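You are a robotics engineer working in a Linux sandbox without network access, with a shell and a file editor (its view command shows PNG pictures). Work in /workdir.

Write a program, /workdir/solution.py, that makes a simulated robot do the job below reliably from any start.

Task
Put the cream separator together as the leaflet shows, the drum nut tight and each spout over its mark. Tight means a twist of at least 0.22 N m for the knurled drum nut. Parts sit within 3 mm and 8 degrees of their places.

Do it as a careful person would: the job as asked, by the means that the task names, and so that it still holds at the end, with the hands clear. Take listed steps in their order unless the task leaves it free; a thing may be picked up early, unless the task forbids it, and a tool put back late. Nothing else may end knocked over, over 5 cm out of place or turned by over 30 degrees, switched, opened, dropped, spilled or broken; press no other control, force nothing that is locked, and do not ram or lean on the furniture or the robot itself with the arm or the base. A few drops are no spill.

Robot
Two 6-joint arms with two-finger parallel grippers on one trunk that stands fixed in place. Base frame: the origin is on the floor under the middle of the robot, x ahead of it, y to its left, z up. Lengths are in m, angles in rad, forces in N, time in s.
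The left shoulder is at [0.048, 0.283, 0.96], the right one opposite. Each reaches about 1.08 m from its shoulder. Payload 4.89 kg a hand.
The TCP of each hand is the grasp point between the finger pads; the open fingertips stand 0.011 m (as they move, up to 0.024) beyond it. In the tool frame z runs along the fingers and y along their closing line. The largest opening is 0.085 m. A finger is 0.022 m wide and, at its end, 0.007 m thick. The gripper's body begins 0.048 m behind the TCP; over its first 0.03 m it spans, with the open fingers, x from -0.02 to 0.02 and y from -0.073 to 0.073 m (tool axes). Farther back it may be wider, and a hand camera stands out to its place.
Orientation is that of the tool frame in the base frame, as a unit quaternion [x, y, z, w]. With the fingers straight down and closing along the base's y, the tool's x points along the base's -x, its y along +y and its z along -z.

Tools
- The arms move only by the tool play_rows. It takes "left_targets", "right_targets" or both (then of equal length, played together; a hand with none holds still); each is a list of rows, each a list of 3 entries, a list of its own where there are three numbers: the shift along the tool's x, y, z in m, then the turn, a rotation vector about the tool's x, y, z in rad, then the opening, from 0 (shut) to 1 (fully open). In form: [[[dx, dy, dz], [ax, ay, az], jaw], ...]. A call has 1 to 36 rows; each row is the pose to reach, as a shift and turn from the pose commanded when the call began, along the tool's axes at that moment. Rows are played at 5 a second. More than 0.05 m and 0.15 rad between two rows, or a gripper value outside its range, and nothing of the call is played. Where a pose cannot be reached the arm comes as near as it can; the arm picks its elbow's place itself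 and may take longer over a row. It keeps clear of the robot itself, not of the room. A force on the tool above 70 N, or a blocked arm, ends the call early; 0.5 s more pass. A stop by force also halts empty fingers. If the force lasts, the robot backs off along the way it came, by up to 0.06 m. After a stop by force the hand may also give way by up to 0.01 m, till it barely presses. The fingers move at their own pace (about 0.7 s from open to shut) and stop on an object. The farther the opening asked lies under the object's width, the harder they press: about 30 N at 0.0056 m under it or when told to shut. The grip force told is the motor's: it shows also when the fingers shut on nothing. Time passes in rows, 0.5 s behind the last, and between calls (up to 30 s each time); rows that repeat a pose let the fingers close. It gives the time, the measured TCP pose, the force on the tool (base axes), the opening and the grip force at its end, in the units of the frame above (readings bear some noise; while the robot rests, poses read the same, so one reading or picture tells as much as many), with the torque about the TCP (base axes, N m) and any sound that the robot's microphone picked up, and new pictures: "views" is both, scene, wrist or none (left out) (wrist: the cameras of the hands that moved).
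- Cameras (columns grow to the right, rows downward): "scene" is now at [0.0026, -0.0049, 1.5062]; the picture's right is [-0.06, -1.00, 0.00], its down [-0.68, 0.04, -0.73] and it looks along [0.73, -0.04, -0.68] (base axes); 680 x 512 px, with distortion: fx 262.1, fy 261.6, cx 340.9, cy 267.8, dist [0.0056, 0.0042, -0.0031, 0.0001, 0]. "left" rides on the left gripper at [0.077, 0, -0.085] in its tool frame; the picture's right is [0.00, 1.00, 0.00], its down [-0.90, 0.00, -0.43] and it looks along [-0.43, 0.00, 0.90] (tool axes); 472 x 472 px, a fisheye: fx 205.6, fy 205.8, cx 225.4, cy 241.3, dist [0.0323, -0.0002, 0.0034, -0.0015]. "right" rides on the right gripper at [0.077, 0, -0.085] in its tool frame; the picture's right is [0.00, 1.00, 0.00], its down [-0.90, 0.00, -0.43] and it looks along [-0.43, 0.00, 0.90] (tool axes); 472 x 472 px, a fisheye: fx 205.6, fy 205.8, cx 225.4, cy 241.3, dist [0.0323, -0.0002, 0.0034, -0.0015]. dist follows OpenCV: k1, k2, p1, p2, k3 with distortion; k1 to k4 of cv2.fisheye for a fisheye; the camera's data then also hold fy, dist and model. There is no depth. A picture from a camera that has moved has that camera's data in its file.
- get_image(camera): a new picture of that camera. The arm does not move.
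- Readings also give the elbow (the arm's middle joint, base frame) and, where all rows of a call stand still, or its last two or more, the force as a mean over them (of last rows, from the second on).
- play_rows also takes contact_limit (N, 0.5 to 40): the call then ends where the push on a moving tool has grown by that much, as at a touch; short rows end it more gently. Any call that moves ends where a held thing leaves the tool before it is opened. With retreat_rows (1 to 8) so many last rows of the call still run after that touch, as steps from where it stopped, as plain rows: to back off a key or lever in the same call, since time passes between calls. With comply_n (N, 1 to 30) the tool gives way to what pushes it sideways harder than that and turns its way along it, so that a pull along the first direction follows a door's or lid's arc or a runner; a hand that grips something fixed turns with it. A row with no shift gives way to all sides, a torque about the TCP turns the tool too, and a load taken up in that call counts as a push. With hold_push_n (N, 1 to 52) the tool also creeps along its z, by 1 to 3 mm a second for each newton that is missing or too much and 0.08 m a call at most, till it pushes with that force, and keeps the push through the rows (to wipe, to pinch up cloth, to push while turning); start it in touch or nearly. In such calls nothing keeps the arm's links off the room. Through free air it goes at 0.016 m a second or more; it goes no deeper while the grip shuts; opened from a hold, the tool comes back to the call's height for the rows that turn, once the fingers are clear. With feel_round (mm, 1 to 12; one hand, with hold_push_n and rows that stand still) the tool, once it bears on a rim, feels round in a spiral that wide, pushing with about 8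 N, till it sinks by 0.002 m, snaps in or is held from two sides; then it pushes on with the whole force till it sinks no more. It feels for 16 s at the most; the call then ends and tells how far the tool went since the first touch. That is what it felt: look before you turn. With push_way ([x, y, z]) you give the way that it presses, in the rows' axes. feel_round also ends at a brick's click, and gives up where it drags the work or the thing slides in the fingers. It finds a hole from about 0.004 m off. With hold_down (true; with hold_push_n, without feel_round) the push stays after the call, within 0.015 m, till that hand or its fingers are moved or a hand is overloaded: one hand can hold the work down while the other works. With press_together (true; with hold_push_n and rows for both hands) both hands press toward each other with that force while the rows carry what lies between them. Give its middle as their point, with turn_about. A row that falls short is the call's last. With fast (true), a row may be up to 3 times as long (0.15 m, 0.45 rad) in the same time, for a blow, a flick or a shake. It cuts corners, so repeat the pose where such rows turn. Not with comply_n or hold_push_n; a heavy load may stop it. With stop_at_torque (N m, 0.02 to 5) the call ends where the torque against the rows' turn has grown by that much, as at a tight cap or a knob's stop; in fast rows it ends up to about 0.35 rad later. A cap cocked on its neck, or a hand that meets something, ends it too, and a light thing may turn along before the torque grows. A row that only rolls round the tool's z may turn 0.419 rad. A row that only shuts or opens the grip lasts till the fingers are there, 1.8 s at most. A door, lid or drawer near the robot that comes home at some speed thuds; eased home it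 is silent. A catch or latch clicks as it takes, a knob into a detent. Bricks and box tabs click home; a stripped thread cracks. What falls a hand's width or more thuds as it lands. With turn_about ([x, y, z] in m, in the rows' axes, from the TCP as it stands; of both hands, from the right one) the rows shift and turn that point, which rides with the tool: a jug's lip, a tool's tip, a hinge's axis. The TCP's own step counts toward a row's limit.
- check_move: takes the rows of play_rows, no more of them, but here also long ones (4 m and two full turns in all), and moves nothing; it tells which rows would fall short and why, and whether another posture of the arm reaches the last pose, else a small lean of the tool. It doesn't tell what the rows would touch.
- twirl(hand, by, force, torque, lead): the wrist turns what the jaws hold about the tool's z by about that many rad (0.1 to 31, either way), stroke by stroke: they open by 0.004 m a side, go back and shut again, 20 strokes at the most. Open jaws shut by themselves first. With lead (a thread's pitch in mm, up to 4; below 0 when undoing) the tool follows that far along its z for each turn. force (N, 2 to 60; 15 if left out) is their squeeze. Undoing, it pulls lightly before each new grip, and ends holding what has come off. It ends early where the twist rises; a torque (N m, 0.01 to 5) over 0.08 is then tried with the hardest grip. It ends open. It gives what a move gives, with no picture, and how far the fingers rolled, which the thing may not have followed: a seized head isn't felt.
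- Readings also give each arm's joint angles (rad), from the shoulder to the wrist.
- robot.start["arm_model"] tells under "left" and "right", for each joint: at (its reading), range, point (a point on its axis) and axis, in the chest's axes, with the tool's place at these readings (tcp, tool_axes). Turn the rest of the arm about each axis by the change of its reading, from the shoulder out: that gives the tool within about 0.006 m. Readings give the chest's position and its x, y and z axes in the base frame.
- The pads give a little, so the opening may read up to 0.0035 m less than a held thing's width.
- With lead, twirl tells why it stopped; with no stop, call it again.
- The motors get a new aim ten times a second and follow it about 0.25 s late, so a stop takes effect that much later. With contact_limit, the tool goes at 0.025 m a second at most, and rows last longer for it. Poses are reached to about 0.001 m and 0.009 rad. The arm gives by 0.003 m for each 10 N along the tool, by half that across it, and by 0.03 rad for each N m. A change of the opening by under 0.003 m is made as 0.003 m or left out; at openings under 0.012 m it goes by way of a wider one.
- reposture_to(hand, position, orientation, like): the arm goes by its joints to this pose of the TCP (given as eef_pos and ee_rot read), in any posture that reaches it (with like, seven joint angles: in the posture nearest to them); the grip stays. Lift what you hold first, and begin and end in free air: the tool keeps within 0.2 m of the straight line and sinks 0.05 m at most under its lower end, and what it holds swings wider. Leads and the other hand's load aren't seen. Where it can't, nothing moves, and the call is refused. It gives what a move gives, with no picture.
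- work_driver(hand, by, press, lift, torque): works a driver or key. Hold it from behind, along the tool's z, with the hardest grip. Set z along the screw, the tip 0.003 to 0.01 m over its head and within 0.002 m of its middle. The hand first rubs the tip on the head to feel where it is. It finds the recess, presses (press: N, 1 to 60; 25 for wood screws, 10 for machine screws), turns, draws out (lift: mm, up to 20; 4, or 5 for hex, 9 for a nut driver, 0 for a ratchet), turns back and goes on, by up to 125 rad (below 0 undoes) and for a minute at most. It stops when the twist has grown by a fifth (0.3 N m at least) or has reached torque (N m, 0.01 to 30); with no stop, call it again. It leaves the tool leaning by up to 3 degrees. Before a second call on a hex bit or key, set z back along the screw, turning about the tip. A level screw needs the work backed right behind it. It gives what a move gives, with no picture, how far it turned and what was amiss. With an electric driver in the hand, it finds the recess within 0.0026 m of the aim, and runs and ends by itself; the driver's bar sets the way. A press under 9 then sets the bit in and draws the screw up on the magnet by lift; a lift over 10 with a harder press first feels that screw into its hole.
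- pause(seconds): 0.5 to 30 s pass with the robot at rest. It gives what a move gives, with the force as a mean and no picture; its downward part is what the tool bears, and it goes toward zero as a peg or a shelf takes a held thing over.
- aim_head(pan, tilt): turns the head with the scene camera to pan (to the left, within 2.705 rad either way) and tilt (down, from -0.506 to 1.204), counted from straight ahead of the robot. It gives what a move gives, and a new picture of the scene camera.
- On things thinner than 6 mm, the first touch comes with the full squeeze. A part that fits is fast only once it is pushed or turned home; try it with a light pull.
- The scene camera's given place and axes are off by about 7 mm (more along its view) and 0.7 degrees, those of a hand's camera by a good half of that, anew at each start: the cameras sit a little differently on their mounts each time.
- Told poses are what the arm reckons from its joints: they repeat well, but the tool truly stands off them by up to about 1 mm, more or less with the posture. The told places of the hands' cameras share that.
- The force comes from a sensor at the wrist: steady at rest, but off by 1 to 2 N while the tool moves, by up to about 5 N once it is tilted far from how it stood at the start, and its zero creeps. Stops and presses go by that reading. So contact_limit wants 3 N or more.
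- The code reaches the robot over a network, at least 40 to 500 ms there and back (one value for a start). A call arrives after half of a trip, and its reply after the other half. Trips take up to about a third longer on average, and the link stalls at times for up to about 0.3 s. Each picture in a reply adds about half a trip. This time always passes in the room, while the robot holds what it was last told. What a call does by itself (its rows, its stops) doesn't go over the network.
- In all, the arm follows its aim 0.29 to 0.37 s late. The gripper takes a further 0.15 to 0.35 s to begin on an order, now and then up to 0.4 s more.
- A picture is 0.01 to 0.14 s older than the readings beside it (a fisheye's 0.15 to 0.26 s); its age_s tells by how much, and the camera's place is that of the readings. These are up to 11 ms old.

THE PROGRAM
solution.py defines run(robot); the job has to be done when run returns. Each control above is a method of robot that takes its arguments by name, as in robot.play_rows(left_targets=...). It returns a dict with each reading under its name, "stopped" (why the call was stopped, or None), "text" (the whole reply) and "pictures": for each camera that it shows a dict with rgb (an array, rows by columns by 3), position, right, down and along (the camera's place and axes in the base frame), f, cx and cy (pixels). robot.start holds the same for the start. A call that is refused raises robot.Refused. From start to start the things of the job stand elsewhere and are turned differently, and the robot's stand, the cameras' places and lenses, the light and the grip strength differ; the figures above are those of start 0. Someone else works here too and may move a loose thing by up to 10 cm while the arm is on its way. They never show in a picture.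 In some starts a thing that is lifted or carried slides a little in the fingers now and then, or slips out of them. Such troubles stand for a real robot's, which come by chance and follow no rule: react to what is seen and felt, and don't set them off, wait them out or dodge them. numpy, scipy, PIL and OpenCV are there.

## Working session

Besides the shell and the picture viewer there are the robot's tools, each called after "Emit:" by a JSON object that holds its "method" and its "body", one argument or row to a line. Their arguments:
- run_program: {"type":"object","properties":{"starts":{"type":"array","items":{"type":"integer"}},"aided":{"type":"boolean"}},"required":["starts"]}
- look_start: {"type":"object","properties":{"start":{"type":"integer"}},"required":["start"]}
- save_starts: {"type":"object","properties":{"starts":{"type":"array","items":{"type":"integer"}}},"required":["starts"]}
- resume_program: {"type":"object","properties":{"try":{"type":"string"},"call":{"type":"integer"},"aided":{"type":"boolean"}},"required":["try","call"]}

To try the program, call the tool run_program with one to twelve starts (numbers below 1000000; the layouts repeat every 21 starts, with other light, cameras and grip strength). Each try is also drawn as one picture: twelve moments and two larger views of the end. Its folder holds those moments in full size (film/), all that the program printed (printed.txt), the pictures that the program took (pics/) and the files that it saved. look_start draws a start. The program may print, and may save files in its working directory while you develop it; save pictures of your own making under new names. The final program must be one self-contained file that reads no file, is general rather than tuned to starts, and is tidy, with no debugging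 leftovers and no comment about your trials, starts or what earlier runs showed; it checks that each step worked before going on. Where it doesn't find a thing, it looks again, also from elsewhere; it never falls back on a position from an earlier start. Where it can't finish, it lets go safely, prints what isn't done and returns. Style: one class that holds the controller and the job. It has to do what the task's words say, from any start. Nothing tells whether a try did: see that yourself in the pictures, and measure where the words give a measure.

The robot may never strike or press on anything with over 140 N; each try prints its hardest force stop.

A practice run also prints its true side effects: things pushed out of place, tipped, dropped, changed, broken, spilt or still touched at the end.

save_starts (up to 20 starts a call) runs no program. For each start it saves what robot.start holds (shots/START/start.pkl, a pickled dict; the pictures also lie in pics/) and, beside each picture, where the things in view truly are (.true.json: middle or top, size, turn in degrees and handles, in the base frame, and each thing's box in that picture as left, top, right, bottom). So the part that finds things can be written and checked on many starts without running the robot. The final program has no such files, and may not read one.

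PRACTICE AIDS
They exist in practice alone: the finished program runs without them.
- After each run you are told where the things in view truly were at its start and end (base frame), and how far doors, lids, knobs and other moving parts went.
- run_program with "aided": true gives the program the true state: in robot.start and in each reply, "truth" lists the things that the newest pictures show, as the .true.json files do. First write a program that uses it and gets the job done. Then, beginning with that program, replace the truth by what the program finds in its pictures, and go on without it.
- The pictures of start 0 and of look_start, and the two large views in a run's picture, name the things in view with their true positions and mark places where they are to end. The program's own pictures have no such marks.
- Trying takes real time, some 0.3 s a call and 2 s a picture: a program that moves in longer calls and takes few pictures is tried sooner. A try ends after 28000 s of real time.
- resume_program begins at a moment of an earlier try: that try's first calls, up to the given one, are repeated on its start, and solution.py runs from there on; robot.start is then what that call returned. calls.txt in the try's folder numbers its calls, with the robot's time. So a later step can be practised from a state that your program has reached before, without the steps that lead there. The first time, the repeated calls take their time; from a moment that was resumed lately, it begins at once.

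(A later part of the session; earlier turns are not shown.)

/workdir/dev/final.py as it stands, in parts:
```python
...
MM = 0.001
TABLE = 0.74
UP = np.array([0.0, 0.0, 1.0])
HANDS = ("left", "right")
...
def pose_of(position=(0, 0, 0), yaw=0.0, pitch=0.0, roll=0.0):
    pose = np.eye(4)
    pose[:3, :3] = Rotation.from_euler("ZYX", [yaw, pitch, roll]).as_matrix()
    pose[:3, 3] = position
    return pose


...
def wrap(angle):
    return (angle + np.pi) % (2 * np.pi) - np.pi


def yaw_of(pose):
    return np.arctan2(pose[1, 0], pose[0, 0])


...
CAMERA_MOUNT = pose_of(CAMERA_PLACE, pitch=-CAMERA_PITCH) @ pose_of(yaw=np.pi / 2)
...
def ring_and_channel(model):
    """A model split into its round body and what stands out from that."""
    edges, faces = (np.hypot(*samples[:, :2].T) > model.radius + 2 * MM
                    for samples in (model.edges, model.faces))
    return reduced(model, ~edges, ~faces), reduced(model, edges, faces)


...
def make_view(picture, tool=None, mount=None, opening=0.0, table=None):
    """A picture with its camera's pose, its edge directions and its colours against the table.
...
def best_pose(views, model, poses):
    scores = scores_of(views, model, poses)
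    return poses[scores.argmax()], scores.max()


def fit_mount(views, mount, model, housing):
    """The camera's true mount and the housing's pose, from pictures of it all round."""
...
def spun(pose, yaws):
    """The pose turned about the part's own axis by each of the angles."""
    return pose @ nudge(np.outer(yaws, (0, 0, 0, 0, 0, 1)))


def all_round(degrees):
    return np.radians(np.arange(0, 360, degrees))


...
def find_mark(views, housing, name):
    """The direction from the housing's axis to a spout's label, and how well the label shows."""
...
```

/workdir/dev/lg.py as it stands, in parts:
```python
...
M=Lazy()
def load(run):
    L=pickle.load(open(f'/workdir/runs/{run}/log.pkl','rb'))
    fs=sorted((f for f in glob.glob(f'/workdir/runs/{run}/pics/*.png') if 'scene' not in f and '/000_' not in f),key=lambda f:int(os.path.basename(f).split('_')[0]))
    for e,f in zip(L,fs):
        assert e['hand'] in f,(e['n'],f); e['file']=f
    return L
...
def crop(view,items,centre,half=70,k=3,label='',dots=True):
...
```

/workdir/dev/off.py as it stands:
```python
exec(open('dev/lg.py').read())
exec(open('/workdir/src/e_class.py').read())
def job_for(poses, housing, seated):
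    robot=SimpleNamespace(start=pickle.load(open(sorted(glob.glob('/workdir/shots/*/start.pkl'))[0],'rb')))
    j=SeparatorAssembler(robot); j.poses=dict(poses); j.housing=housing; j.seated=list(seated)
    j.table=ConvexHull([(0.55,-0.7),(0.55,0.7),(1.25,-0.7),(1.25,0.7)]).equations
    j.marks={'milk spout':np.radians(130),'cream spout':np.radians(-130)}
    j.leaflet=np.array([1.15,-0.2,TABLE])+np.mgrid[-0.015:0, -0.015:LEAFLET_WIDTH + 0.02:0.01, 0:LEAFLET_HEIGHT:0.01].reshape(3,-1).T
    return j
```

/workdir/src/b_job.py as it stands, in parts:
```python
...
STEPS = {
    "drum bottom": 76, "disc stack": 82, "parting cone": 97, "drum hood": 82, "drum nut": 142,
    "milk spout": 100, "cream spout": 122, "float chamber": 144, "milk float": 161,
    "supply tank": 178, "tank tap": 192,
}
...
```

Emit:
{"method": "run_program", "body": {
  "starts": [315,316,317,318,319,320,321,322,323,324,325,326]
}}

```text
start 315: the program ran to its end; ended at 991 s after 369 calls; force stops 0; side effects: none; picture: runs/036_start315/film.png
truly, at the start (base frame, m): drum bottom middle [0.929, 0.132, 0.779], turned -19.0 degrees; disc stack middle [0.759, 0.311, 0.764], turned -93.0 degrees; parting cone middle [0.653, 0.379, 0.758], turned 26.0 degrees; drum hood middle [0.731, 0.171, 0.77], turned -83.0 degrees; milk spout middle [0.672, -0.231, 0.754], turned 3.0 degrees; cream spout middle [0.971, 0.342, 0.754], turned -63.0 degrees; float chamber middle [0.855, -0.197, 0.76], turned 97.0 degrees; milk float middle [0.808, 0.419, 0.752], turned -101.0 degrees; supply tank middle [0.961, -0.466, 0.781], turned 110.0 degrees; tank tap middle [0.73, -0.507, 0.785], turned -147.0 degrees; knurled drum nut middle [0.804, 0.528, 0.747], turned -7.0 degrees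; tap holder middle [0.695, -0.39, 0.756], turned -90.0 degrees
truly, at the end (base frame, m): milk spout middle [0.778, 0.027, 0.854], turned -140.0 degrees; cream spout middle [0.777, -0.027, 0.876], turned -41.0 degrees; float chamber middle [0.8, 0.0, 0.904], turned 117.0 degrees; milk float middle [0.799, 0.0, 0.913], turned -141.0 degrees; supply tank middle [0.8, -0.001, 0.959], turned 150.0 degrees; tank tap middle [0.799, -0.001, 0.977], turned -107.0 degrees; tap holder middle [0.695, -0.39, 0.756], turned -90.0 degrees

start 316: the program ran to its end; ended at 886 s after 377 calls; force stops 0; side effects: none; picture: runs/036_start316/film.png
truly, at the start (base frame, m): drum bottom middle [0.752, 0.2, 0.779], turned 4.0 degrees; disc stack middle [0.703, 0.083, 0.764], turned -127.0 degrees; parting cone middle [0.658, 0.498, 0.758], turned 126.0 degrees; drum hood middle [0.936, 0.074, 0.77], turned 162.0 degrees; milk spout middle [0.647, -0.166, 0.754], turned -42.0 degrees; cream spout middle [1.012, 0.281, 0.754], turned -107.0 degrees; float chamber middle [0.846, -0.244, 0.76], turned -7.0 degrees; milk float middle [0.79, 0.464, 0.752], turned 11.0 degrees; supply tank middle [0.902, -0.455, 0.781], turned 66.0 degrees; tank tap middle [0.632, -0.343, 0.785], turned -63.0 degrees; knurled drum nut middle [0.622, 0.275, 0.747], turned 108.0 degrees; tap holder middle [0.695, -0.39, 0.756], turned -90.0 degrees
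truly, at the end (base frame, m): milk spout middle [0.777, 0.028, 0.854], turned -140.0 degrees; cream spout middle [0.778, -0.027, 0.876], turned -38.0 degrees; float chamber middle [0.8, 0.0, 0.904], turned 13.0 degrees; milk float middle [0.801, 0.0, 0.913], turned -29.0 degrees; supply tank middle [0.8, 0.0, 0.959], turned 106.0 degrees; tank tap middle [0.801, 0.0, 0.977], turned -43.0 degrees; tap holder middle [0.695, -0.39, 0.756], turned -90.0 degrees

start 317: the program ran to its end; ended at 911 s after 373 calls; force stops 0; side effects: none; picture: runs/036_start317/film.png
truly, at the start (base frame, m): drum bottom middle [0.655, 0.0, 0.779], turned 84.0 degrees; disc stack middle [0.738, 0.194, 0.764], turned 133.0 degrees; parting cone middle [0.772, 0.326, 0.758], turned -76.0 degrees; drum hood middle [0.941, 0.017, 0.77], turned 25.0 degrees; milk spout middle [0.667, -0.215, 0.754], turned 31.0 degrees; cream spout middle [0.992, 0.319, 0.754], turned 83.0 degrees; float chamber middle [0.865, -0.144, 0.76], turned -94.0 degrees; milk float middle [0.632, 0.411, 0.752], turned -119.0 degrees; supply tank middle [0.931, -0.373, 0.781], turned -113.0 degrees; tank tap middle [0.748, -0.536, 0.785], turned -91.0 degrees; knurled drum nut middle [0.834, 0.502, 0.747], turned 77.0 degrees; tap holder middle [0.695, -0.39, 0.756], turned -90.0 degrees
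truly, at the end (base frame, m): milk spout middle [0.778, 0.029, 0.854], turned -141.0 degrees; cream spout middle [0.777, -0.027, 0.876], turned -41.0 degrees; float chamber middle [0.8, 0.0, 0.904], turned -84.0 degrees; milk float middle [0.799, 0.0, 0.913], turned -159.0 degrees; supply tank middle [0.801, 0.0, 0.959], turned -93.0 degrees; tank tap middle [0.8, 0.0, 0.977], turned -51.0 degrees; tap holder middle [0.695, -0.39, 0.756], turned -90.0 degrees

start 318: the program ran to its end; ended at 994 s after 398 calls; force stops 0; side effects: none; picture: runs/036_start318/film.png
truly, at the start (base frame, m): drum bottom middle [0.836, 0.144, 0.779], turned 70.0 degrees; disc stack middle [0.975, 0.091, 0.764], turned -38.0 degrees; parting cone middle [0.701, 0.41, 0.758], turned -84.0 degrees; drum hood middle [0.654, -0.008, 0.77], turned 109.0 degrees; milk spout middle [0.716, -0.236, 0.754], turned -109.0 degrees; cream spout middle [1.044, 0.327, 0.754], turned -18.0 degrees; float chamber middle [0.933, -0.176, 0.76], turned -122.0 degrees; milk float middle [0.87, 0.522, 0.752], turned 148.0 degrees; supply tank middle [0.86, -0.471, 0.781], turned -108.0 degrees; tank tap middle [0.948, -0.312, 0.785], turned 41.0 degrees; knurled drum nut middle [0.856, 0.317, 0.747], turned 21.0 degrees; tap holder middle [0.695, -0.39, 0.756], turned -90.0 degrees
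truly, at the end (base frame, m): milk spout middle [0.778, 0.027, 0.854], turned -141.0 degrees; cream spout middle [0.777, -0.028, 0.876], turned -41.0 degrees; float chamber middle [0.8, 0.0, 0.904], turned -102.0 degrees; milk float middle [0.8, 0.0, 0.913], turned 118.0 degrees; supply tank middle [0.8, -0.001, 0.959], turned -68.0 degrees; tank tap middle [0.8, -0.001, 0.977], turned 61.0 degrees; tap holder middle [0.695, -0.39, 0.756], turned -90.0 degrees

start 319: the program ran to its end; ended at 1102 s after 419 calls; force stops 0; side effects: none; picture: runs/036_start319/film.png
truly, at the start (base frame, m): drum bottom middle [0.953, -0.057, 0.779], turned -24.0 degrees; disc stack middle [0.805, 0.155, 0.764], turned 84.0 degrees; parting cone middle [0.648, 0.327, 0.758], turned -32.0 degrees; drum hood middle [0.641, -0.062, 0.77], turned 108.0 degrees; milk spout middle [0.695, -0.304, 0.754], turned -38.0 degrees; cream spout middle [1.023, 0.125, 0.754], turned 108.0 degrees; float chamber middle [0.949, -0.293, 0.76], turned 96.0 degrees; milk float middle [0.751, 0.059, 0.752], turned 137.0 degrees; supply tank middle [0.861, -0.568, 0.781], turned 117.0 degrees; tank tap middle [0.974, -0.397, 0.785], turned 42.0 degrees; knurled drum nut middle [0.854, 0.338, 0.747], turned -42.0 degrees; tap holder middle [0.695, -0.49, 0.756], turned -90.0 degrees
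truly, at the end (base frame, m): milk spout middle [0.777, -0.073, 0.854], turned -140.0 degrees; cream spout middle [0.777, -0.128, 0.876], turned -41.0 degrees; float chamber middle [0.8, -0.1, 0.904], turned 105.0 degrees; milk float middle [0.8, -0.1, 0.913], turned 117.0 degrees; supply tank middle [0.8, -0.1, 0.959], turned 147.0 degrees; tank tap middle [0.799, -0.1, 0.977], turned 52.0 degrees; tap holder middle [0.695, -0.49, 0.756], turned -90.0 degrees

start 320: the program ran to its end; ended at 911 s after 371 calls; force stops 0; side effects: none; picture: runs/036_start320/film.png
truly, at the start (base frame, m): drum bottom middle [0.637, 0.184, 0.779], turned 24.0 degrees; disc stack middle [0.644, 0.463, 0.764], turned -102.0 degrees; parting cone middle [0.74, 0.562, 0.758], turned 180.0 degrees; drum hood middle [0.941, 0.142, 0.77], turned 60.0 degrees; milk spout middle [0.684, -0.182, 0.754], turned -49.0 degrees; cream spout middle [0.924, 0.468, 0.754], turned -135.0 degrees; float chamber middle [0.939, -0.044, 0.76], turned -61.0 degrees; milk float middle [0.733, 0.425, 0.752], turned -155.0 degrees; supply tank middle [0.926, -0.418, 0.781], turned 159.0 degrees; tank tap middle [0.849, -0.231, 0.785], turned 78.0 degrees; knurled drum nut middle [0.739, 0.199, 0.747], turned -101.0 degrees; tap holder middle [0.695, -0.34, 0.756], turned -90.0 degrees
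truly, at the end (base frame, m): milk spout middle [0.778, 0.078, 0.854], turned -141.0 degrees; cream spout middle [0.777, 0.022, 0.876], turned -41.0 degrees; float chamber middle [0.801, 0.049, 0.904], turned -50.0 degrees; milk float middle [0.8, 0.05, 0.913], turned 165.0 degrees; supply tank middle [0.8, 0.049, 0.959], turned -161.0 degrees; tank tap middle [0.8, 0.049, 0.977], turned 95.0 degrees; tap holder middle [0.695, -0.34, 0.756], turned -90.0 degrees

start 321: the program ran to its end; ended at 1281 s after 472 calls; force stops 0; side effects: none; picture: runs/036_start321/film.png
truly, at the start (base frame, m): drum bottom middle [0.662, 0.189, 0.779], turned 83.0 degrees; disc stack middle [0.661, -0.028, 0.764], turned -99.0 degrees; parting cone middle [0.67, 0.402, 0.758], turned -14.0 degrees; drum hood middle [0.778, 0.132, 0.77], turned 6.0 degrees; milk spout middle [0.7, -0.22, 0.754], turned 5.0 degrees; cream spout middle [0.927, 0.274, 0.754], turned -171.0 degrees; float chamber middle [0.862, -0.289, 0.76], turned -90.0 degrees; milk float middle [0.981, 0.087, 0.752], turned -81.0 degrees; supply tank middle [0.869, -0.533, 0.781], turned 162.0 degrees; tank tap middle [0.611, -0.356, 0.75], turned -155.0 degrees; knurled drum nut middle [1.057, 0.152, 0.747], turned 172.0 degrees; tap holder middle [0.663, -0.404, 0.756], turned -119.0 degrees
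truly, at the end (base frame, m): milk spout middle [0.777, -0.023, 0.854], turned -140.0 degrees; cream spout middle [0.777, -0.078, 0.876], turned -41.0 degrees; float chamber middle [0.8, -0.051, 0.904], turned -70.0 degrees; supply tank middle [0.8, -0.05, 0.959], turned -168.0 degrees; tank tap middle [0.8, -0.05, 0.977], turned 35.0 degrees; tap holder middle [0.663, -0.404, 0.756], turned -119.0 degrees
Trying again: the parting cone is not where it was.
Trying again: the tank tap does not seem to sit in its place.

start 322: the program ran to its end; ended at 1053 s after 369 calls; force stops 0; side effects: none; picture: runs/036_start322/film.png
truly, at the start (base frame, m): drum bottom middle [0.809, 0.175, 0.779], turned 6.0 degrees; disc stack middle [0.68, 0.162, 0.764], turned -176.0 degrees; parting cone middle [0.68, 0.43, 0.758], turned 56.0 degrees; drum hood middle [0.65, 0.032, 0.77], turned -78.0 degrees; milk spout middle [0.704, -0.223, 0.754], turned 92.0 degrees; cream spout middle [0.959, 0.172, 0.754], turned 180.0 degrees; float chamber middle [0.911, -0.157, 0.76], turned -97.0 degrees; milk float middle [0.866, 0.472, 0.752], turned -164.0 degrees; supply tank middle [0.89, -0.469, 0.781], turned -153.0 degrees; tank tap middle [0.705, -0.485, 0.785], turned 60.0 degrees; knurled drum nut middle [0.619, 0.297, 0.747], turned 136.0 degrees; tap holder middle [0.695, -0.39, 0.756], turned -90.0 degrees
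truly, at the end (base frame, m): milk spout middle [0.777, 0.028, 0.854], turned -140.0 degrees; cream spout middle [0.777, -0.027, 0.876], turned -41.0 degrees; float chamber middle [0.8, 0.0, 0.904], turned -87.0 degrees; milk float middle [0.8, -0.001, 0.913], turned 136.0 degrees; supply tank middle [0.8, 0.0, 0.959], turned -113.0 degrees; tank tap middle [0.799, 0.0, 0.977], turned 100.0 degrees; tap holder middle [0.695, -0.39, 0.756], turned -90.0 degrees

start 323: the program ran to its end; ended at 915 s after 373 calls; force stops 0; side effects: none; picture: runs/036_start323/film.png
truly, at the start (base frame, m): drum bottom middle [0.956, 0.113, 0.779], turned -132.0 degrees; disc stack middle [0.656, 0.289, 0.764], turned 72.0 degrees; parting cone middle [0.741, 0.452, 0.758], turned 110.0 degrees; drum hood middle [0.839, 0.248, 0.77], turned -95.0 degrees; milk spout middle [0.674, -0.073, 0.754], turned 173.0 degrees; cream spout middle [1.021, 0.307, 0.754], turned 111.0 degrees; float chamber middle [0.888, -0.124, 0.76], turned -8.0 degrees; milk float middle [0.929, 0.464, 0.752], turned -45.0 degrees; supply tank middle [0.864, -0.353, 0.781], turned -55.0 degrees; tank tap middle [0.692, -0.406, 0.785], turned 177.0 degrees; knurled drum nut middle [0.703, 0.174, 0.747], turned 80.0 degrees; tap holder middle [0.695, -0.34, 0.756], turned -90.0 degrees
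truly, at the end (base frame, m): milk spout middle [0.777, 0.078, 0.854], turned -140.0 degrees; cream spout middle [0.777, 0.023, 0.876], turned -40.0 degrees; float chamber middle [0.801, 0.05, 0.904], turned 2.0 degrees; milk float middle [0.8, 0.05, 0.913], turned -85.0 degrees; supply tank middle [0.8, 0.05, 0.959], turned -36.0 degrees; tank tap middle [0.8, 0.049, 0.977], turned -143.0 degrees; tap holder middle [0.695, -0.34, 0.756], turned -90.0 degrees

start 324: the program ran to its end; ended at 1481 s after 553 calls; force stops 0; side effects: none; picture: runs/036_start324/film.png
truly, at the start (base frame, m): drum bottom middle [0.708, 0.2, 0.779], turned 155.0 degrees; disc stack middle [0.855, 0.229, 0.764], turned 97.0 degrees; parting cone middle [0.827, 0.524, 0.758], turned 133.0 degrees; drum hood middle [0.858, 0.119, 0.77], turned 94.0 degrees; milk spout middle [0.696, -0.033, 0.754], turned 176.0 degrees; cream spout middle [1.103, 0.292, 0.754], turned 107.0 degrees; float chamber middle [0.711, -0.255, 0.76], turned -11.0 degrees; milk float middle [0.839, 0.333, 0.752], turned 60.0 degrees; supply tank middle [0.961, -0.344, 0.781], turned 105.0 degrees; tank tap middle [0.809, -0.424, 0.785], turned 31.0 degrees; knurled drum nut middle [0.762, 0.349, 0.747], turned -36.0 degrees
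truly, at the end (base frame, m): milk spout middle [0.827, 0.028, 0.854], turned -140.0 degrees; cream spout middle [0.826, -0.026, 0.876], turned -41.0 degrees; float chamber middle [0.85, 0.001, 0.904], turned -14.0 degrees; milk float middle [0.85, 0.0, 0.913], turned 40.0 degrees; supply tank middle [0.85, 0.0, 0.959], turned 132.0 degrees; tank tap middle [0.85, 0.0, 0.977], turned 61.0 degrees; tap holder middle [0.745, -0.39, 0.756], turned -90.0 degrees

start 325: the program ran to its end; ended at 1083 s after 363 calls; force stops 0; side effects: none; picture: runs/036_start325/film.png
truly, at the start (base frame, m): drum bottom middle [0.668, 0.082, 0.779], turned -38.0 degrees; disc stack middle [0.849, 0.22, 0.764], turned -36.0 degrees; parting cone middle [0.754, 0.437, 0.758], turned -154.0 degrees; drum hood middle [0.936, 0.096, 0.77], turned 150.0 degrees; milk spout middle [0.715, -0.157, 0.754], turned -179.0 degrees; cream spout middle [0.984, 0.395, 0.754], turned 84.0 degrees; float chamber middle [0.9, -0.164, 0.76], turned 177.0 degrees; milk float middle [0.728, 0.325, 0.752], turned 117.0 degrees; supply tank middle [0.982, -0.363, 0.781], turned -105.0 degrees; tank tap middle [0.785, -0.412, 0.785], turned 75.0 degrees; knurled drum nut middle [0.637, 0.366, 0.747], turned 106.0 degrees; tap holder middle [0.695, -0.34, 0.756], turned -90.0 degrees
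truly, at the end (base frame, m): milk spout middle [0.777, 0.078, 0.854], turned -140.0 degrees; cream spout middle [0.777, 0.023, 0.876], turned -40.0 degrees; float chamber middle [0.8, 0.05, 0.904], turned -173.0 degrees; milk float middle [0.8, 0.05, 0.913], turned 87.0 degrees; supply tank middle [0.801, 0.05, 0.959], turned -93.0 degrees; tank tap middle [0.8, 0.05, 0.977], turned 115.0 degrees; tap holder middle [0.695, -0.34, 0.756], turned -90.0 degrees

start 326: the program ran to its end; ended at 1136 s after 503 calls; force stops 0; side effects: none; picture: runs/036_start326/film.png
truly, at the start (base frame, m): drum bottom middle [0.627, 0.133, 0.779], turned 86.0 degrees; disc stack middle [0.679, 0.272, 0.764], turned -16.0 degrees; parting cone middle [0.898, 0.363, 0.758], turned 174.0 degrees; drum hood middle [0.828, 0.2, 0.77], turned 101.0 degrees; milk spout middle [0.686, -0.243, 0.754], turned 7.0 degrees; cream spout middle [1.065, 0.236, 0.754], turned 145.0 degrees; float chamber middle [0.872, -0.17, 0.76], turned 44.0 degrees; milk float middle [0.721, 0.478, 0.752], turned 33.0 degrees; supply tank middle [0.883, -0.405, 0.781], turned -92.0 degrees; tank tap middle [0.74, -0.506, 0.785], turned 44.0 degrees; knurled drum nut middle [0.818, 0.329, 0.747], turned 73.0 degrees; tap holder middle [0.695, -0.39, 0.756], turned -90.0 degrees
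truly, at the end (base frame, m): milk spout middle [0.776, 0.028, 0.854], turned -140.0 degrees; cream spout middle [0.776, -0.027, 0.876], turned -41.0 degrees; float chamber middle [0.8, 0.0, 0.904], turned 54.0 degrees; milk float middle [0.8, 0.001, 0.913], turned 2.0 degrees; supply tank middle [0.8, 0.0, 0.959], turned -52.0 degrees; tank tap middle [0.8, 0.0, 0.977], turned 84.0 degrees; tap holder middle [0.695, -0.39, 0.756], turned -90.0 degrees
```

```bash
cd /workdir && cmp solution.py runs/036_start315/solution.py && echo same && cp solution.py dev/solution_v7.py && rm -rf dev/src_v7 && cp -r src dev/src_v7; for d in runs/036_start*; do echo "$d: twirls $(grep -c twirl $d/calls.txt)"; done; grep -h twirl runs/036_start324/calls.txt | cut -c1-260; head -3 runs/036_start324/calls.txt | cut -c1-200
```

```text
same
runs/036_start315: twirls 3
runs/036_start316: twirls 3
runs/036_start317: twirls 3
runs/036_start318: twirls 3
runs/036_start319: twirls 3
runs/036_start320: twirls 3
runs/036_start321: twirls 3
runs/036_start322: twirls 3
runs/036_start323: twirls 3
runs/036_start324: twirls 3
runs/036_start325: twirls 3
runs/036_start326: twirls 3
161 439.4 s twirl
162 506.7 s twirl
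163 544.7 s twirl
1 8.5 s play_rows
2 12.6 s play_rows
3 14.1 s aim_head
```

View /workdir/runs/036_start324/film.png

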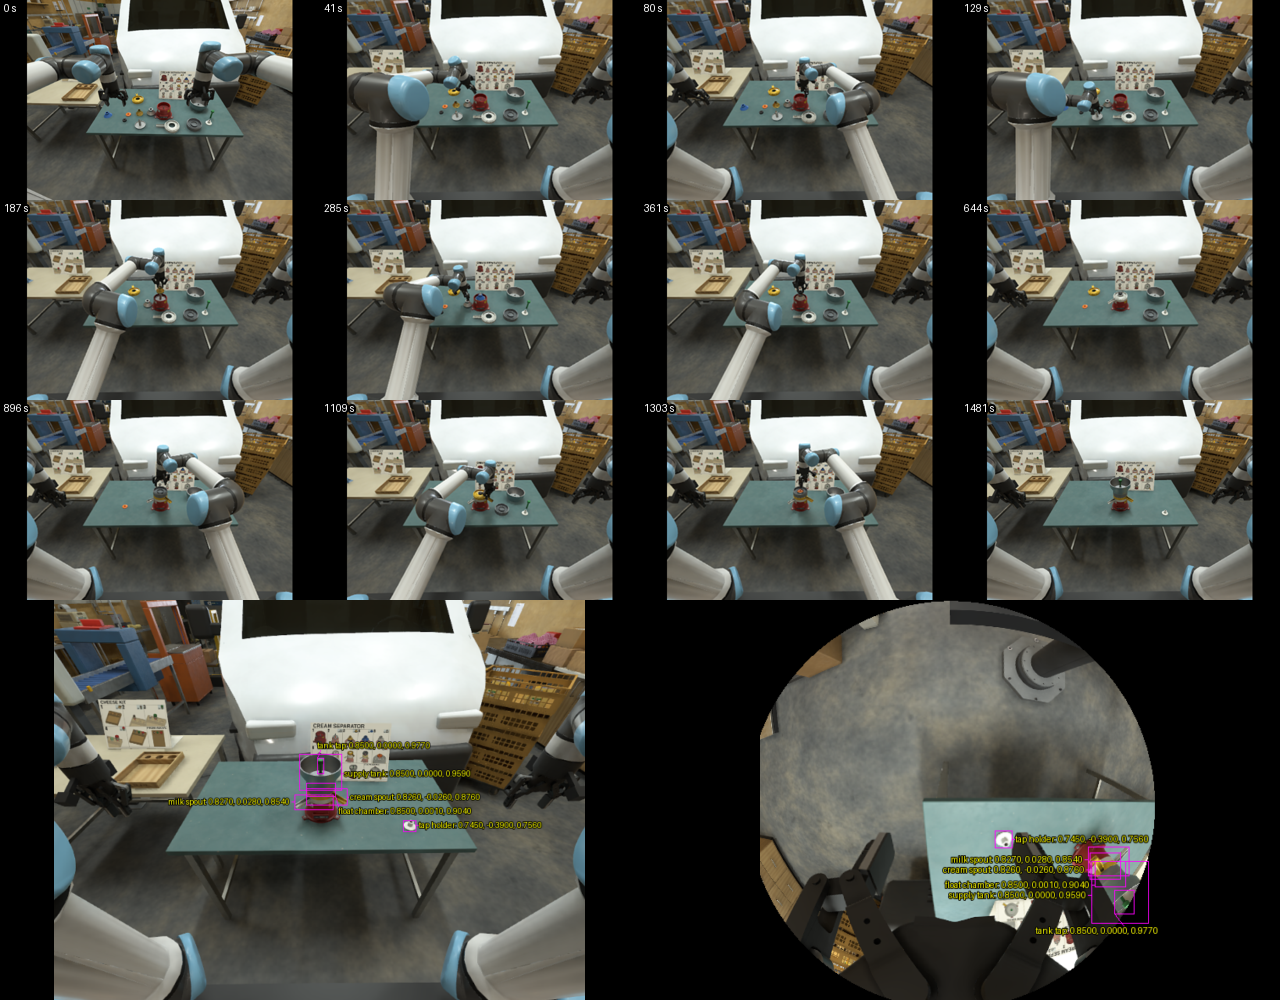

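View /workdir/runs/036_start321/film.png

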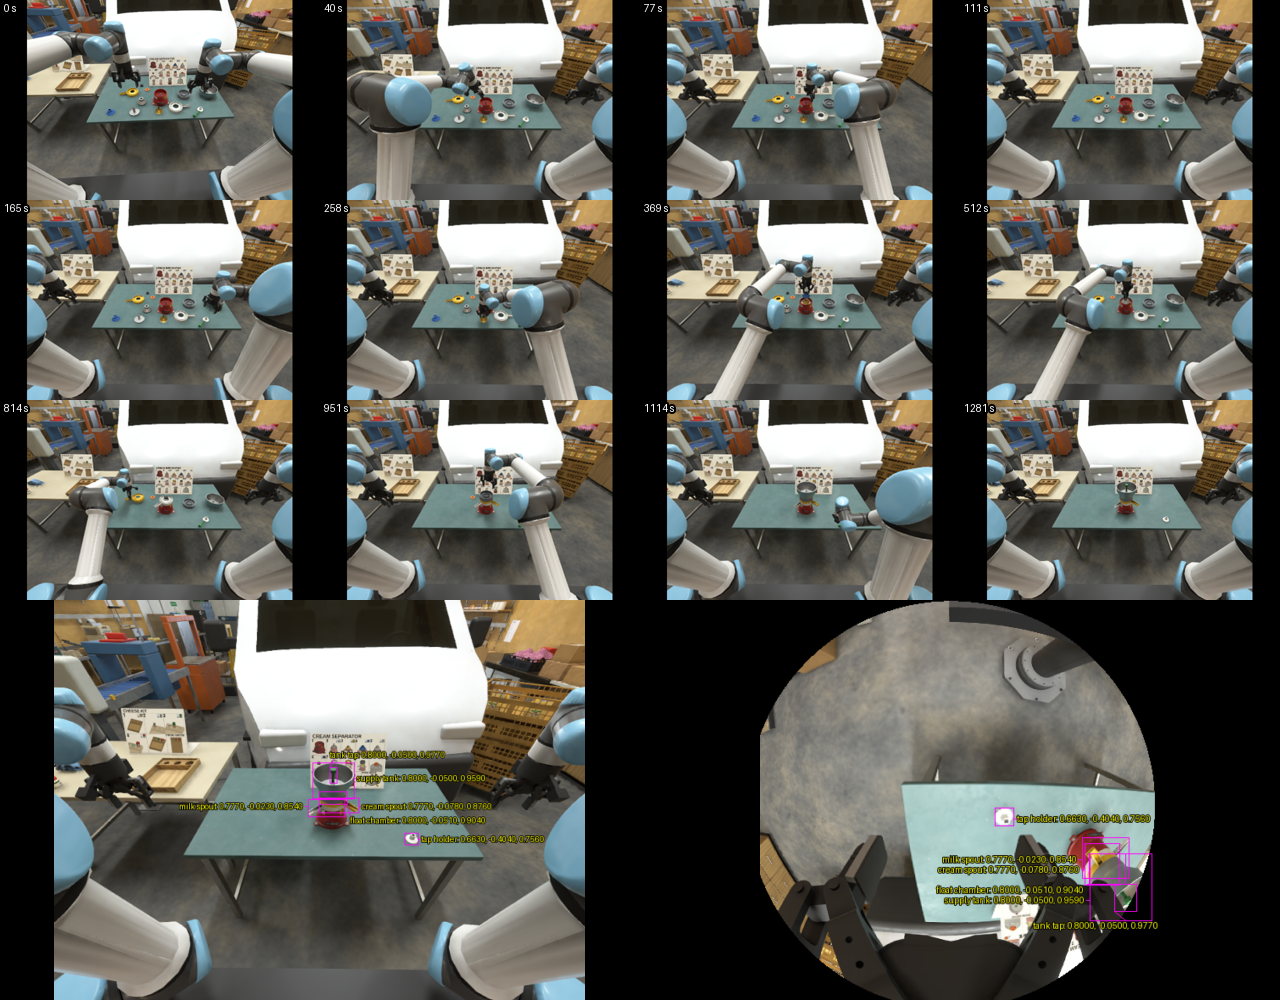

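```bash
cd /workdir && for s in 324 326; do echo == $s; awk '{printf "%s:%d:%s ", $1,$2,substr($4,1,1)} END{print ""}' runs/036_start$s/calls.txt | tr ' ' '\n' | grep ':g' | awk -F: '$2>600{printf "%s@%s ",$1,$2}'; echo; done; ls runs/036_start324/pics | sed -n 1,8p | tr '\n' ' '; ls runs/036_start324/pics | wc -l; ls runs/036_start324/film; cat runs/036_start324/pics/$(ls runs/036_start324/pics | grep json | sed -n 50p) | head -c 700; grep INSPECT runs/035_start9/trace.txt | cut -c1-140
```

```text
== 324
188@601 192@615 195@622 198@628 201@635 205@651 207@654 210@662 212@665 216@672 224@695 227@701 230@708 233@715 237@730 239@732 242@740 244@743 247@755 251@760 256@773 260@788 263@795 266@801 269@808 272@820 276@825 279@832 281@835 283@841 287@846 292@857 295@866 298@872 301@879 304@886 307@896 309@898 312@905 314@908 319@918 327@943 330@947 333@953 335@957 339@969 346@987 350@992 353@999 355@1002 357@1005 361@1011 366@1025 370@1040 373@1047 376@1053 379@1060 383@1075 387@1080 390@1087 392@1090 394@1100 396@1102 401@1115 405@1130 408@1137 411@1144 414@1150 417@1161 421@1167 424@1174 426@1177 428@1182 432@1188 437@1198 440@1207 443@1213 446@1220 449@1227 453@1242 457@1248 460@1254 462@1257 464@1262 466@1265 471@1276 475@1291 478@1297 481@1304 484@1311 487@1322 489@1325 492@1334 494@1337 496@1343 499@1347 504@1358 507@1366 510@1373 513@1380 516@1386 520@1401 523@1405 526@1411 528@1414 530@1421 534@1427 540@1444 543@1452 546@1459 549@1466 552@1472 
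== 326
233@601 236@607 240@620 243@623 246@629 248@632 251@642 253@644 258@655 262@668 265@673 268@679 271@684 275@699 279@703 282@709 284@711 290@726 298@750 302@754 305@759 307@761 309@763 313@767 318@780 322@792 325@797 328@803 331@808 334@814 337@817 340@822 342@825 345@837 347@838 352@849 355@852 358@857 361@863 364@868 367@878 369@879 372@885 374@887 376@890 378@892 383@900 386@907 389@913 392@918 395@924 399@936 403@940 406@944 408@946 410@952 412@954 417@963 421@976 424@981 427@986 430@992 434@1002 438@1005 441@1013 443@1015 445@1020 448@1023 453@1032 456@1039 459@1044 462@1050 465@1055 469@1067 473@1071 476@1076 478@1078 480@1086 484@1090 490@1105 493@1112 496@1118 499@1123 502@1128 
000_left.json 000_left.png 000_right.json 000_right.png 000_scene.json 000_scene.png 004_scene.json 004_scene.png 342
00_0s.png
01_41s.png
02_80s.png
03_129s.png
04_187s.png
05_285s.png
06_361s.png
07_644s.png
08_896s.png
09_1109s.png
10_1303s.png
11_1481s.png
{"position": [0.6846, 0.3497, 0.8757], "right": [0.0026, 1.0, -0.0002], "down": [0.903, -0.0023, 0.4296], "along": [0.4296, -0.0013, -0.903], "f": 205.6, "cx": 225.4, "cy": 241.3, "fy": 205.8, "dist": [0.0323, -0.0002, 0.0034, -0.0015], "model": "fisheye", "age_s": 0.208}#312 t=885 INSPECT 6 6 milk spout 0.81 -0.0 0 yaw -230.0
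#345 t=961 INSPECT 6 6 milk spout 0.79 -0.0 0 yaw -230.0
#382 t=1048 INSPECT 7 7 milk spout 0.66 -0.0 0 yaw -230.0 cream spout 0.71 0.7 0 yaw -131.0
#449 t=1227 INSPECT 7 7 milk spout 0.72 -0.0 0 yaw -230.0 cream spout 0.73 -0.8 0 yaw -132.0
#498 t=1365 INSPECT 7 6 milk spout 0.71 0.7 0 yaw -230.0
#532 t=1433 INSPECT 7 7 milk spout 0.70 -0.0 0 yaw -230.0 cream spout 0.70 -0.0 0 yaw -130.0
#580 t=1567 INSPECT 7 7 milk spout 0.66 -0.0 0 yaw -230.0 cream spout 0.73 0.7 0 yaw -130.0
#620 t=1672 INSPECT 7 7 milk spout 0.65 -0.0 0 yaw -230.0 cream spout 0.71 -0.0 0 yaw -130.0
#651 t=1738 INSPECT 8 8 milk spout 0.66 -0.0 0 yaw -230.0 cream spout 0.68 -0.0 0 yaw -130.0
#686 t=1815 INSPECT 9 9 milk spout 0.65 -0.0 0 yaw -230.0 cream spout 0.69 -0.0 0 yaw -130.0
#721 t=1890 INSPECT 10 10 milk spout 0.44 -0.0 0 yaw -230.0 cream spout 0.51 -0.0 0 yaw -130.0
#855 t=2264 INSPECT 10 10 milk spout 0.40 0.7 0 yaw -230.0 cream spout 0.51 -1.5 0 yaw -130.0
#978 t=2625 INSPECT 10 10 milk spout 0.43 -0.0 0 yaw -230.0 cream spout 0.53 -0.0 0 yaw -130.0
#1022 t=2741 INSPECT 10 10 milk spout 0.45 -0.0 0 yaw -230.0 cream spout 0.50 -0.0 0 yaw -130.0
#1072 t=2869 INSPECT 10 10 milk spout 0.44 -0.0 0 yaw -230.0 cream spout 0.53 -0.0 0 yaw -130.0
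#1085 t=2902 INSPECT 11 11 milk spout 0.45 -0.0 0 yaw -230.0 cream spout 0.52 -0.0 0 yaw -130.0
```

```bash
cd /workdir && cat > dev/post.py <<'EOF'
"""Re-measures the spouts in the inspection pictures of a clean run."""
exec(open('dev/off.py').read())
run,x0,y0=sys.argv[1],float(sys.argv[2]),float(sys.argv[3]); groups=[[int(n) for n in g.split(',')] for g in sys.argv[4:]]
files={int(os.path.basename(f).split('_')[0]):f for f in glob.glob(f'runs/{run}/pics/*.png') if 'scene' not in f and '/000_' not in f}
order=sorted(files); mount={h:CAMERA_MOUNT for h in HANDS}; table={}
def hand_of(n): return 'left' if 'left' in files[n] else 'right'
def view(n):
    p=json.load(open(files[n][:-3]+'json')); p['rgb']=cv2.imread(files[n])[:,:,::-1]; h=hand_of(n)
    l,_,r=np.linalg.svd(np.column_stack([p[k] for k in ('right','down','along')])); cam=np.eye(4); cam[:3,:3]=l@r; cam[:3,3]=p['position']
    v=make_view(p,cam@np.linalg.inv(CAMERA_MOUNT),mount[h],0.085,table.get(h)); table.setdefault(h,v.table); return v
H=pose_of((x0,y0,TABLE)); marks={}
for h in HANDS:
    vs=[view(n) for n in [n for n in order if hand_of(n)==h][:4]]
    mount[h],Hh=fit_mount(vs,CAMERA_MOUNT,M['housing'],H); sp='milk spout' if h=='left' else 'cream spout'
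    marks[sp],sc=find_mark(vs,Hh,sp); print(h,(Hh-H)[:2,3]*1000,sp,round(np.degrees(marks[sp]),1),round(sc,2))
rows=[]
for g in groups:
    ns=[min(order,key=lambda k:abs(k-n)) for n in g]; vs=[view(n) for n in ns]; items=[]
    for sp in marks:
        seat=H@pose_of(STEPS[sp]*MM*UP,marks[sp]); ch=ring_and_channel(M[sp])[1]
        p,sc=best_pose(vs,ch,spun(seat,all_round(0.75))); print(ns,sp,'score %.2f off %.1f'%(sc,np.degrees(wrap(yaw_of(p)-marks[sp]))),'at mark %.2f'%best_pose(vs,ch,spun(seat,np.radians([-1.5,-.75,0,.75,1.5])))[1]); items.append((ch,seat))
    rows.append(np.hstack([crop(v,items,H[:3,3]+0.13*UP,110,1.6,str(n)) for v,n in zip(vs,ns)]))
cv2.imwrite('dev/o.png',np.vstack(rows)[:,:,::-1])
EOF
ls runs/036_start324/pics | grep png | sed -n 88,104p | tr '\n' ' '; OMP_NUM_THREADS=1 python dev/post.py 036_start324 0.85 0.0 295,298,301,304 327,330,333,335 370,373,376,379
```

```text
324_right.png 326_right.png 330_right.png 336_right.png 339_right.png 342_right.png 345_right.png 348_right.png 351_right.png 354_right.png 357_right.png 359_right.png 364_right.png 372_left.png 376_left.png 379_left.png 381_left.png left [-0.26  0.49] milk spout 130.0 0.93
right [-0.29  1.2 ] cream spout 229.5 0.94
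[292, 298, 302, 305] milk spout score 0.46 off 0.0 at mark 0.46
[292, 298, 302, 305] cream spout score 0.69 off -0.8 at mark 0.69
[326, 330, 330, 336] milk spout score 0.25 off 1.5 at mark 0.25
[326, 330, 330, 336] cream spout score 0.58 off -0.8 at mark 0.58
[372, 372, 376, 379] milk spout score 0.55 off -9.8 at mark 0.00
[372, 372, 376, 379] cream spout score 0.57 off -9.8 at mark 0.06
```

```bash
cd /workdir && python - <<'EOF'
s=open('dev/post.py').read()
s=s.replace("order=sorted(files);","calls=[int(l.split()[0]) for l in open(f'runs/{run}/calls.txt') if 'get_image' in l]; assert len(calls)==len(files); files=dict(zip(calls,[files[k] for k in sorted(files)])); order=sorted(files);")
open('dev/post.py','w').write(s)
EOF
OMP_NUM_THREADS=1 python dev/post.py 036_start324 0.85 0.0 295,298,301,304 327,330,333,335 370,373,376,379 405,408,411,414 440,443,446,449
```

```text
left [-0.26  0.49] milk spout 130.0 0.93
right [-0.29  1.2 ] cream spout 229.5 0.94
[295, 298, 301, 304] milk spout score 0.29 off -10.5 at mark 0.02
[295, 298, 301, 304] cream spout score 0.58 off -9.8 at mark 0.07
[327, 330, 333, 335] milk spout score 0.48 off -9.8 at mark 0.00
[327, 330, 333, 335] cream spout score 0.57 off -9.8 at mark 0.05
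[370, 373, 376, 379] milk spout score 0.32 off -0.8 at mark 0.32
[370, 373, 376, 379] cream spout score 0.10 off -67.5 at mark 0.00
[405, 408, 411, 414] milk spout score 0.29 off -0.8 at mark 0.29
[405, 408, 411, 414] cream spout score 0.69 off -0.8 at mark 0.69
[440, 443, 446, 449] milk spout score 0.26 off -0.8 at mark 0.26
[440, 443, 446, 449] cream spout score 0.60 off -0.8 at mark 0.60
```

View /workdir/dev/o.png

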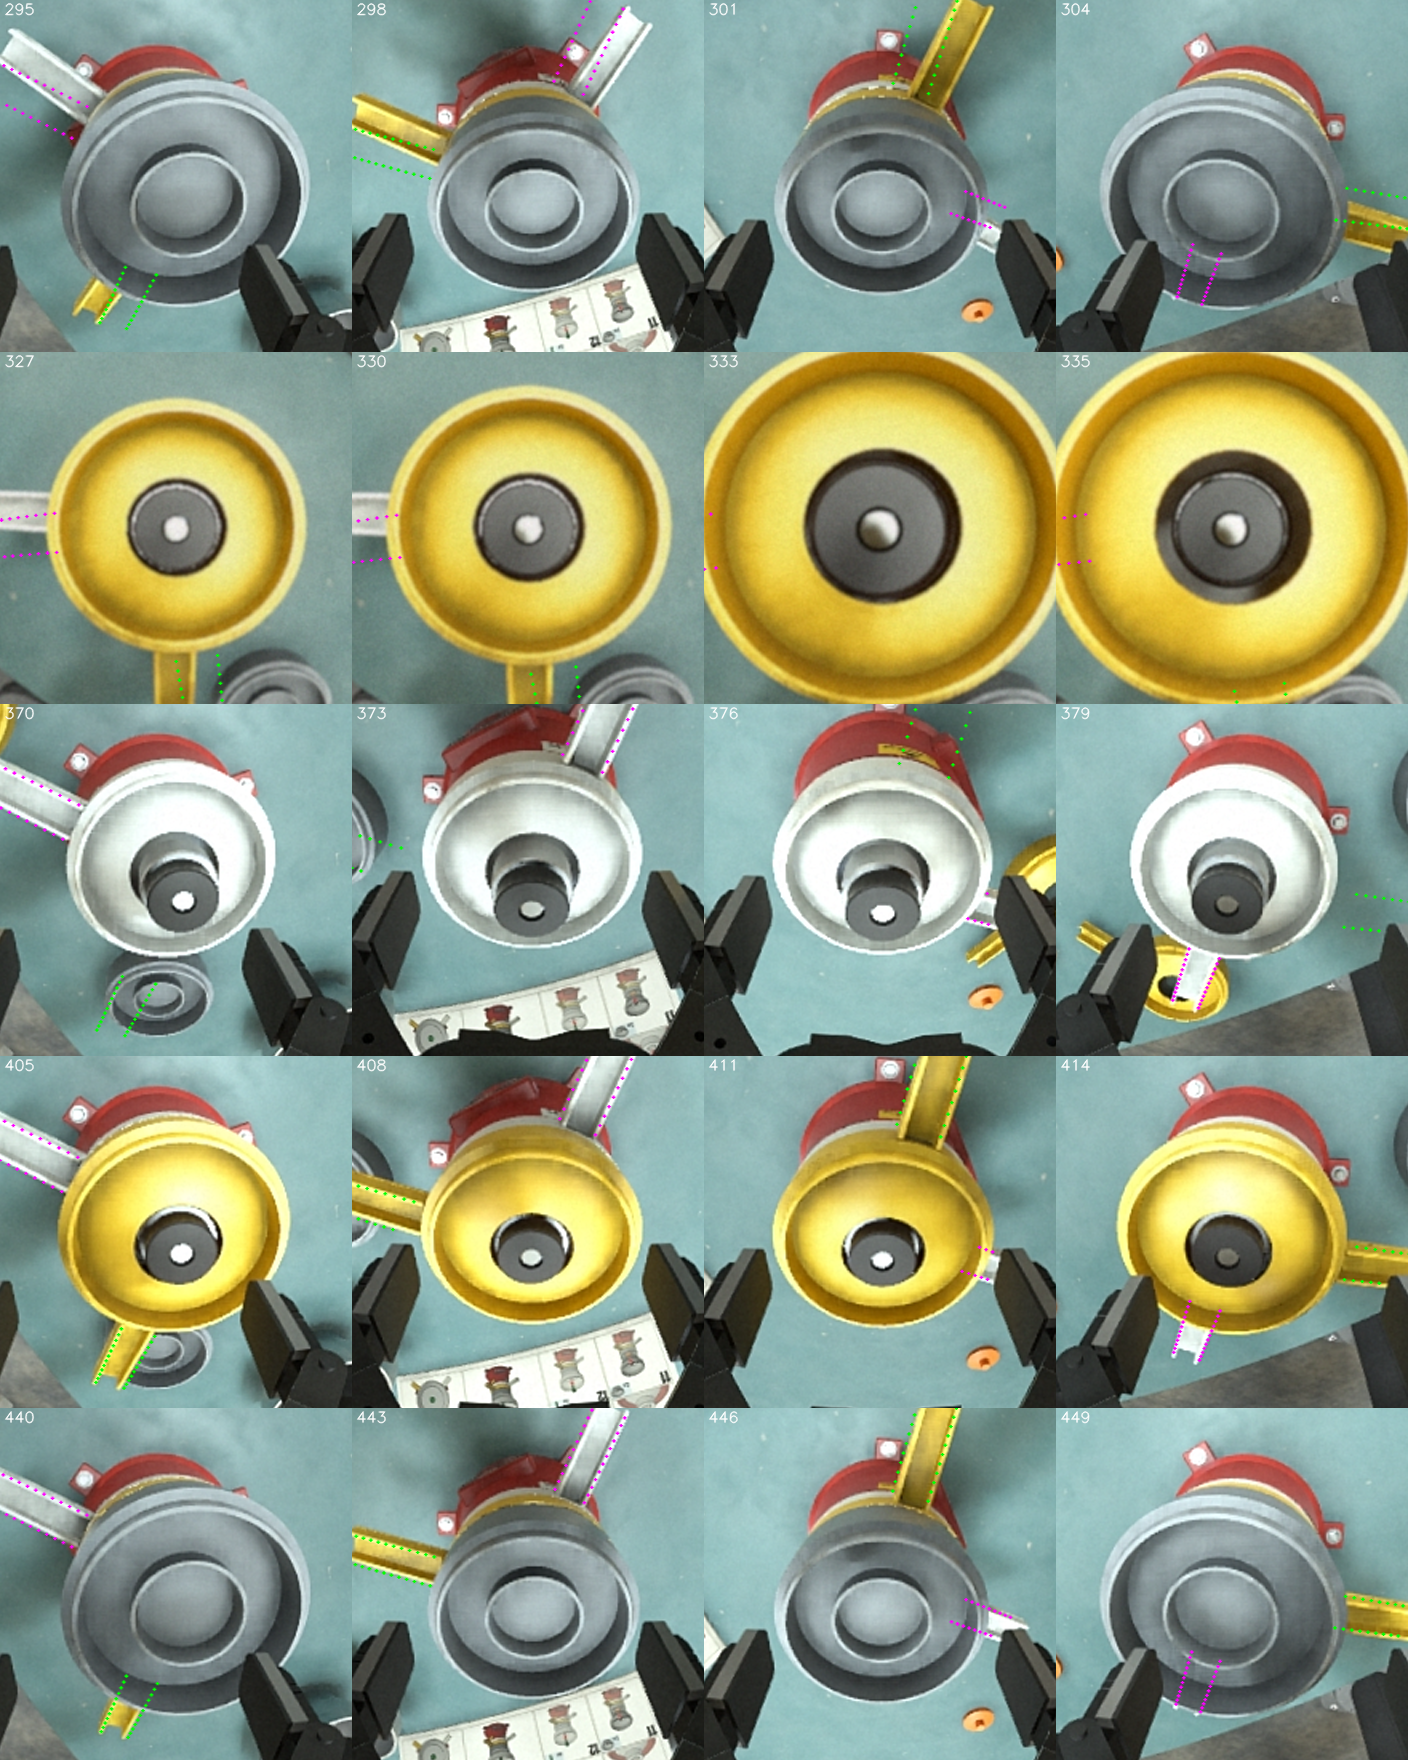

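```bash
cd /workdir && OMP_NUM_THREADS=1 python dev/post.py 036_start324 0.85 0.0 260,263,266,269 283,287,292,295 && cp dev/o.png dev/o324.png; sed -n 281,296p runs/036_start324/calls.txt | tr '\n' ';'; echo; OMP_NUM_THREADS=1 python dev/post.py 036_start326 0.8 0.0 262,265,268,271 322,325,328,331 355,358,361,364 386,389,392,395
```

```text
left [-0.26  0.49] milk spout 130.0 0.93
right [-0.29  1.2 ] cream spout 229.5 0.94
[260, 263, 266, 269] milk spout score 0.25 off -0.8 at mark 0.25
[260, 263, 266, 269] cream spout score 0.71 off -0.8 at mark 0.71
[283, 287, 292, 295] milk spout score 0.25 off 1.5 at mark 0.25
[283, 287, 292, 295] cream spout score 0.58 off -0.8 at mark 0.58
281 835.4 s get_image;282 840.7 s play_rows;283 841.1 s get_image;284 843.0 s play_rows;285 844.5 s play_rows;286 846.0 s play_rows;287 846.4 s get_image;288 850.9 s play_rows;289 852.4 s pause;290 854.5 s play_rows;291 857.1 s play_rows;292 857.6 s get_image;293 864.4 s play_rows;294 865.7 s play_rows;295 866.1 s get_image;296 871.1 s play_rows;
left [0.77 0.34] milk spout 130.0 0.94
right [ 0.5  -0.57] cream spout 229.5 0.9
[262, 265, 268, 271] milk spout score 0.45 off -7.5 at mark 0.04
[262, 265, 268, 271] cream spout score 0.65 off 0.8 at mark 0.65
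[322, 325, 328, 331] milk spout score 0.56 off 0.0 at mark 0.56
[322, 325, 328, 331] cream spout score 0.19 off 20.3 at mark 0.02
[355, 358, 361, 364] milk spout score 0.43 off 0.0 at mark 0.43
[355, 358, 361, 364] cream spout score 0.66 off 1.5 at mark 0.66
[386, 389, 392, 395] milk spout score 0.47 off 0.0 at mark 0.47
[386, 389, 392, 395] cream spout score 0.63 off 0.8 at mark 0.63
```

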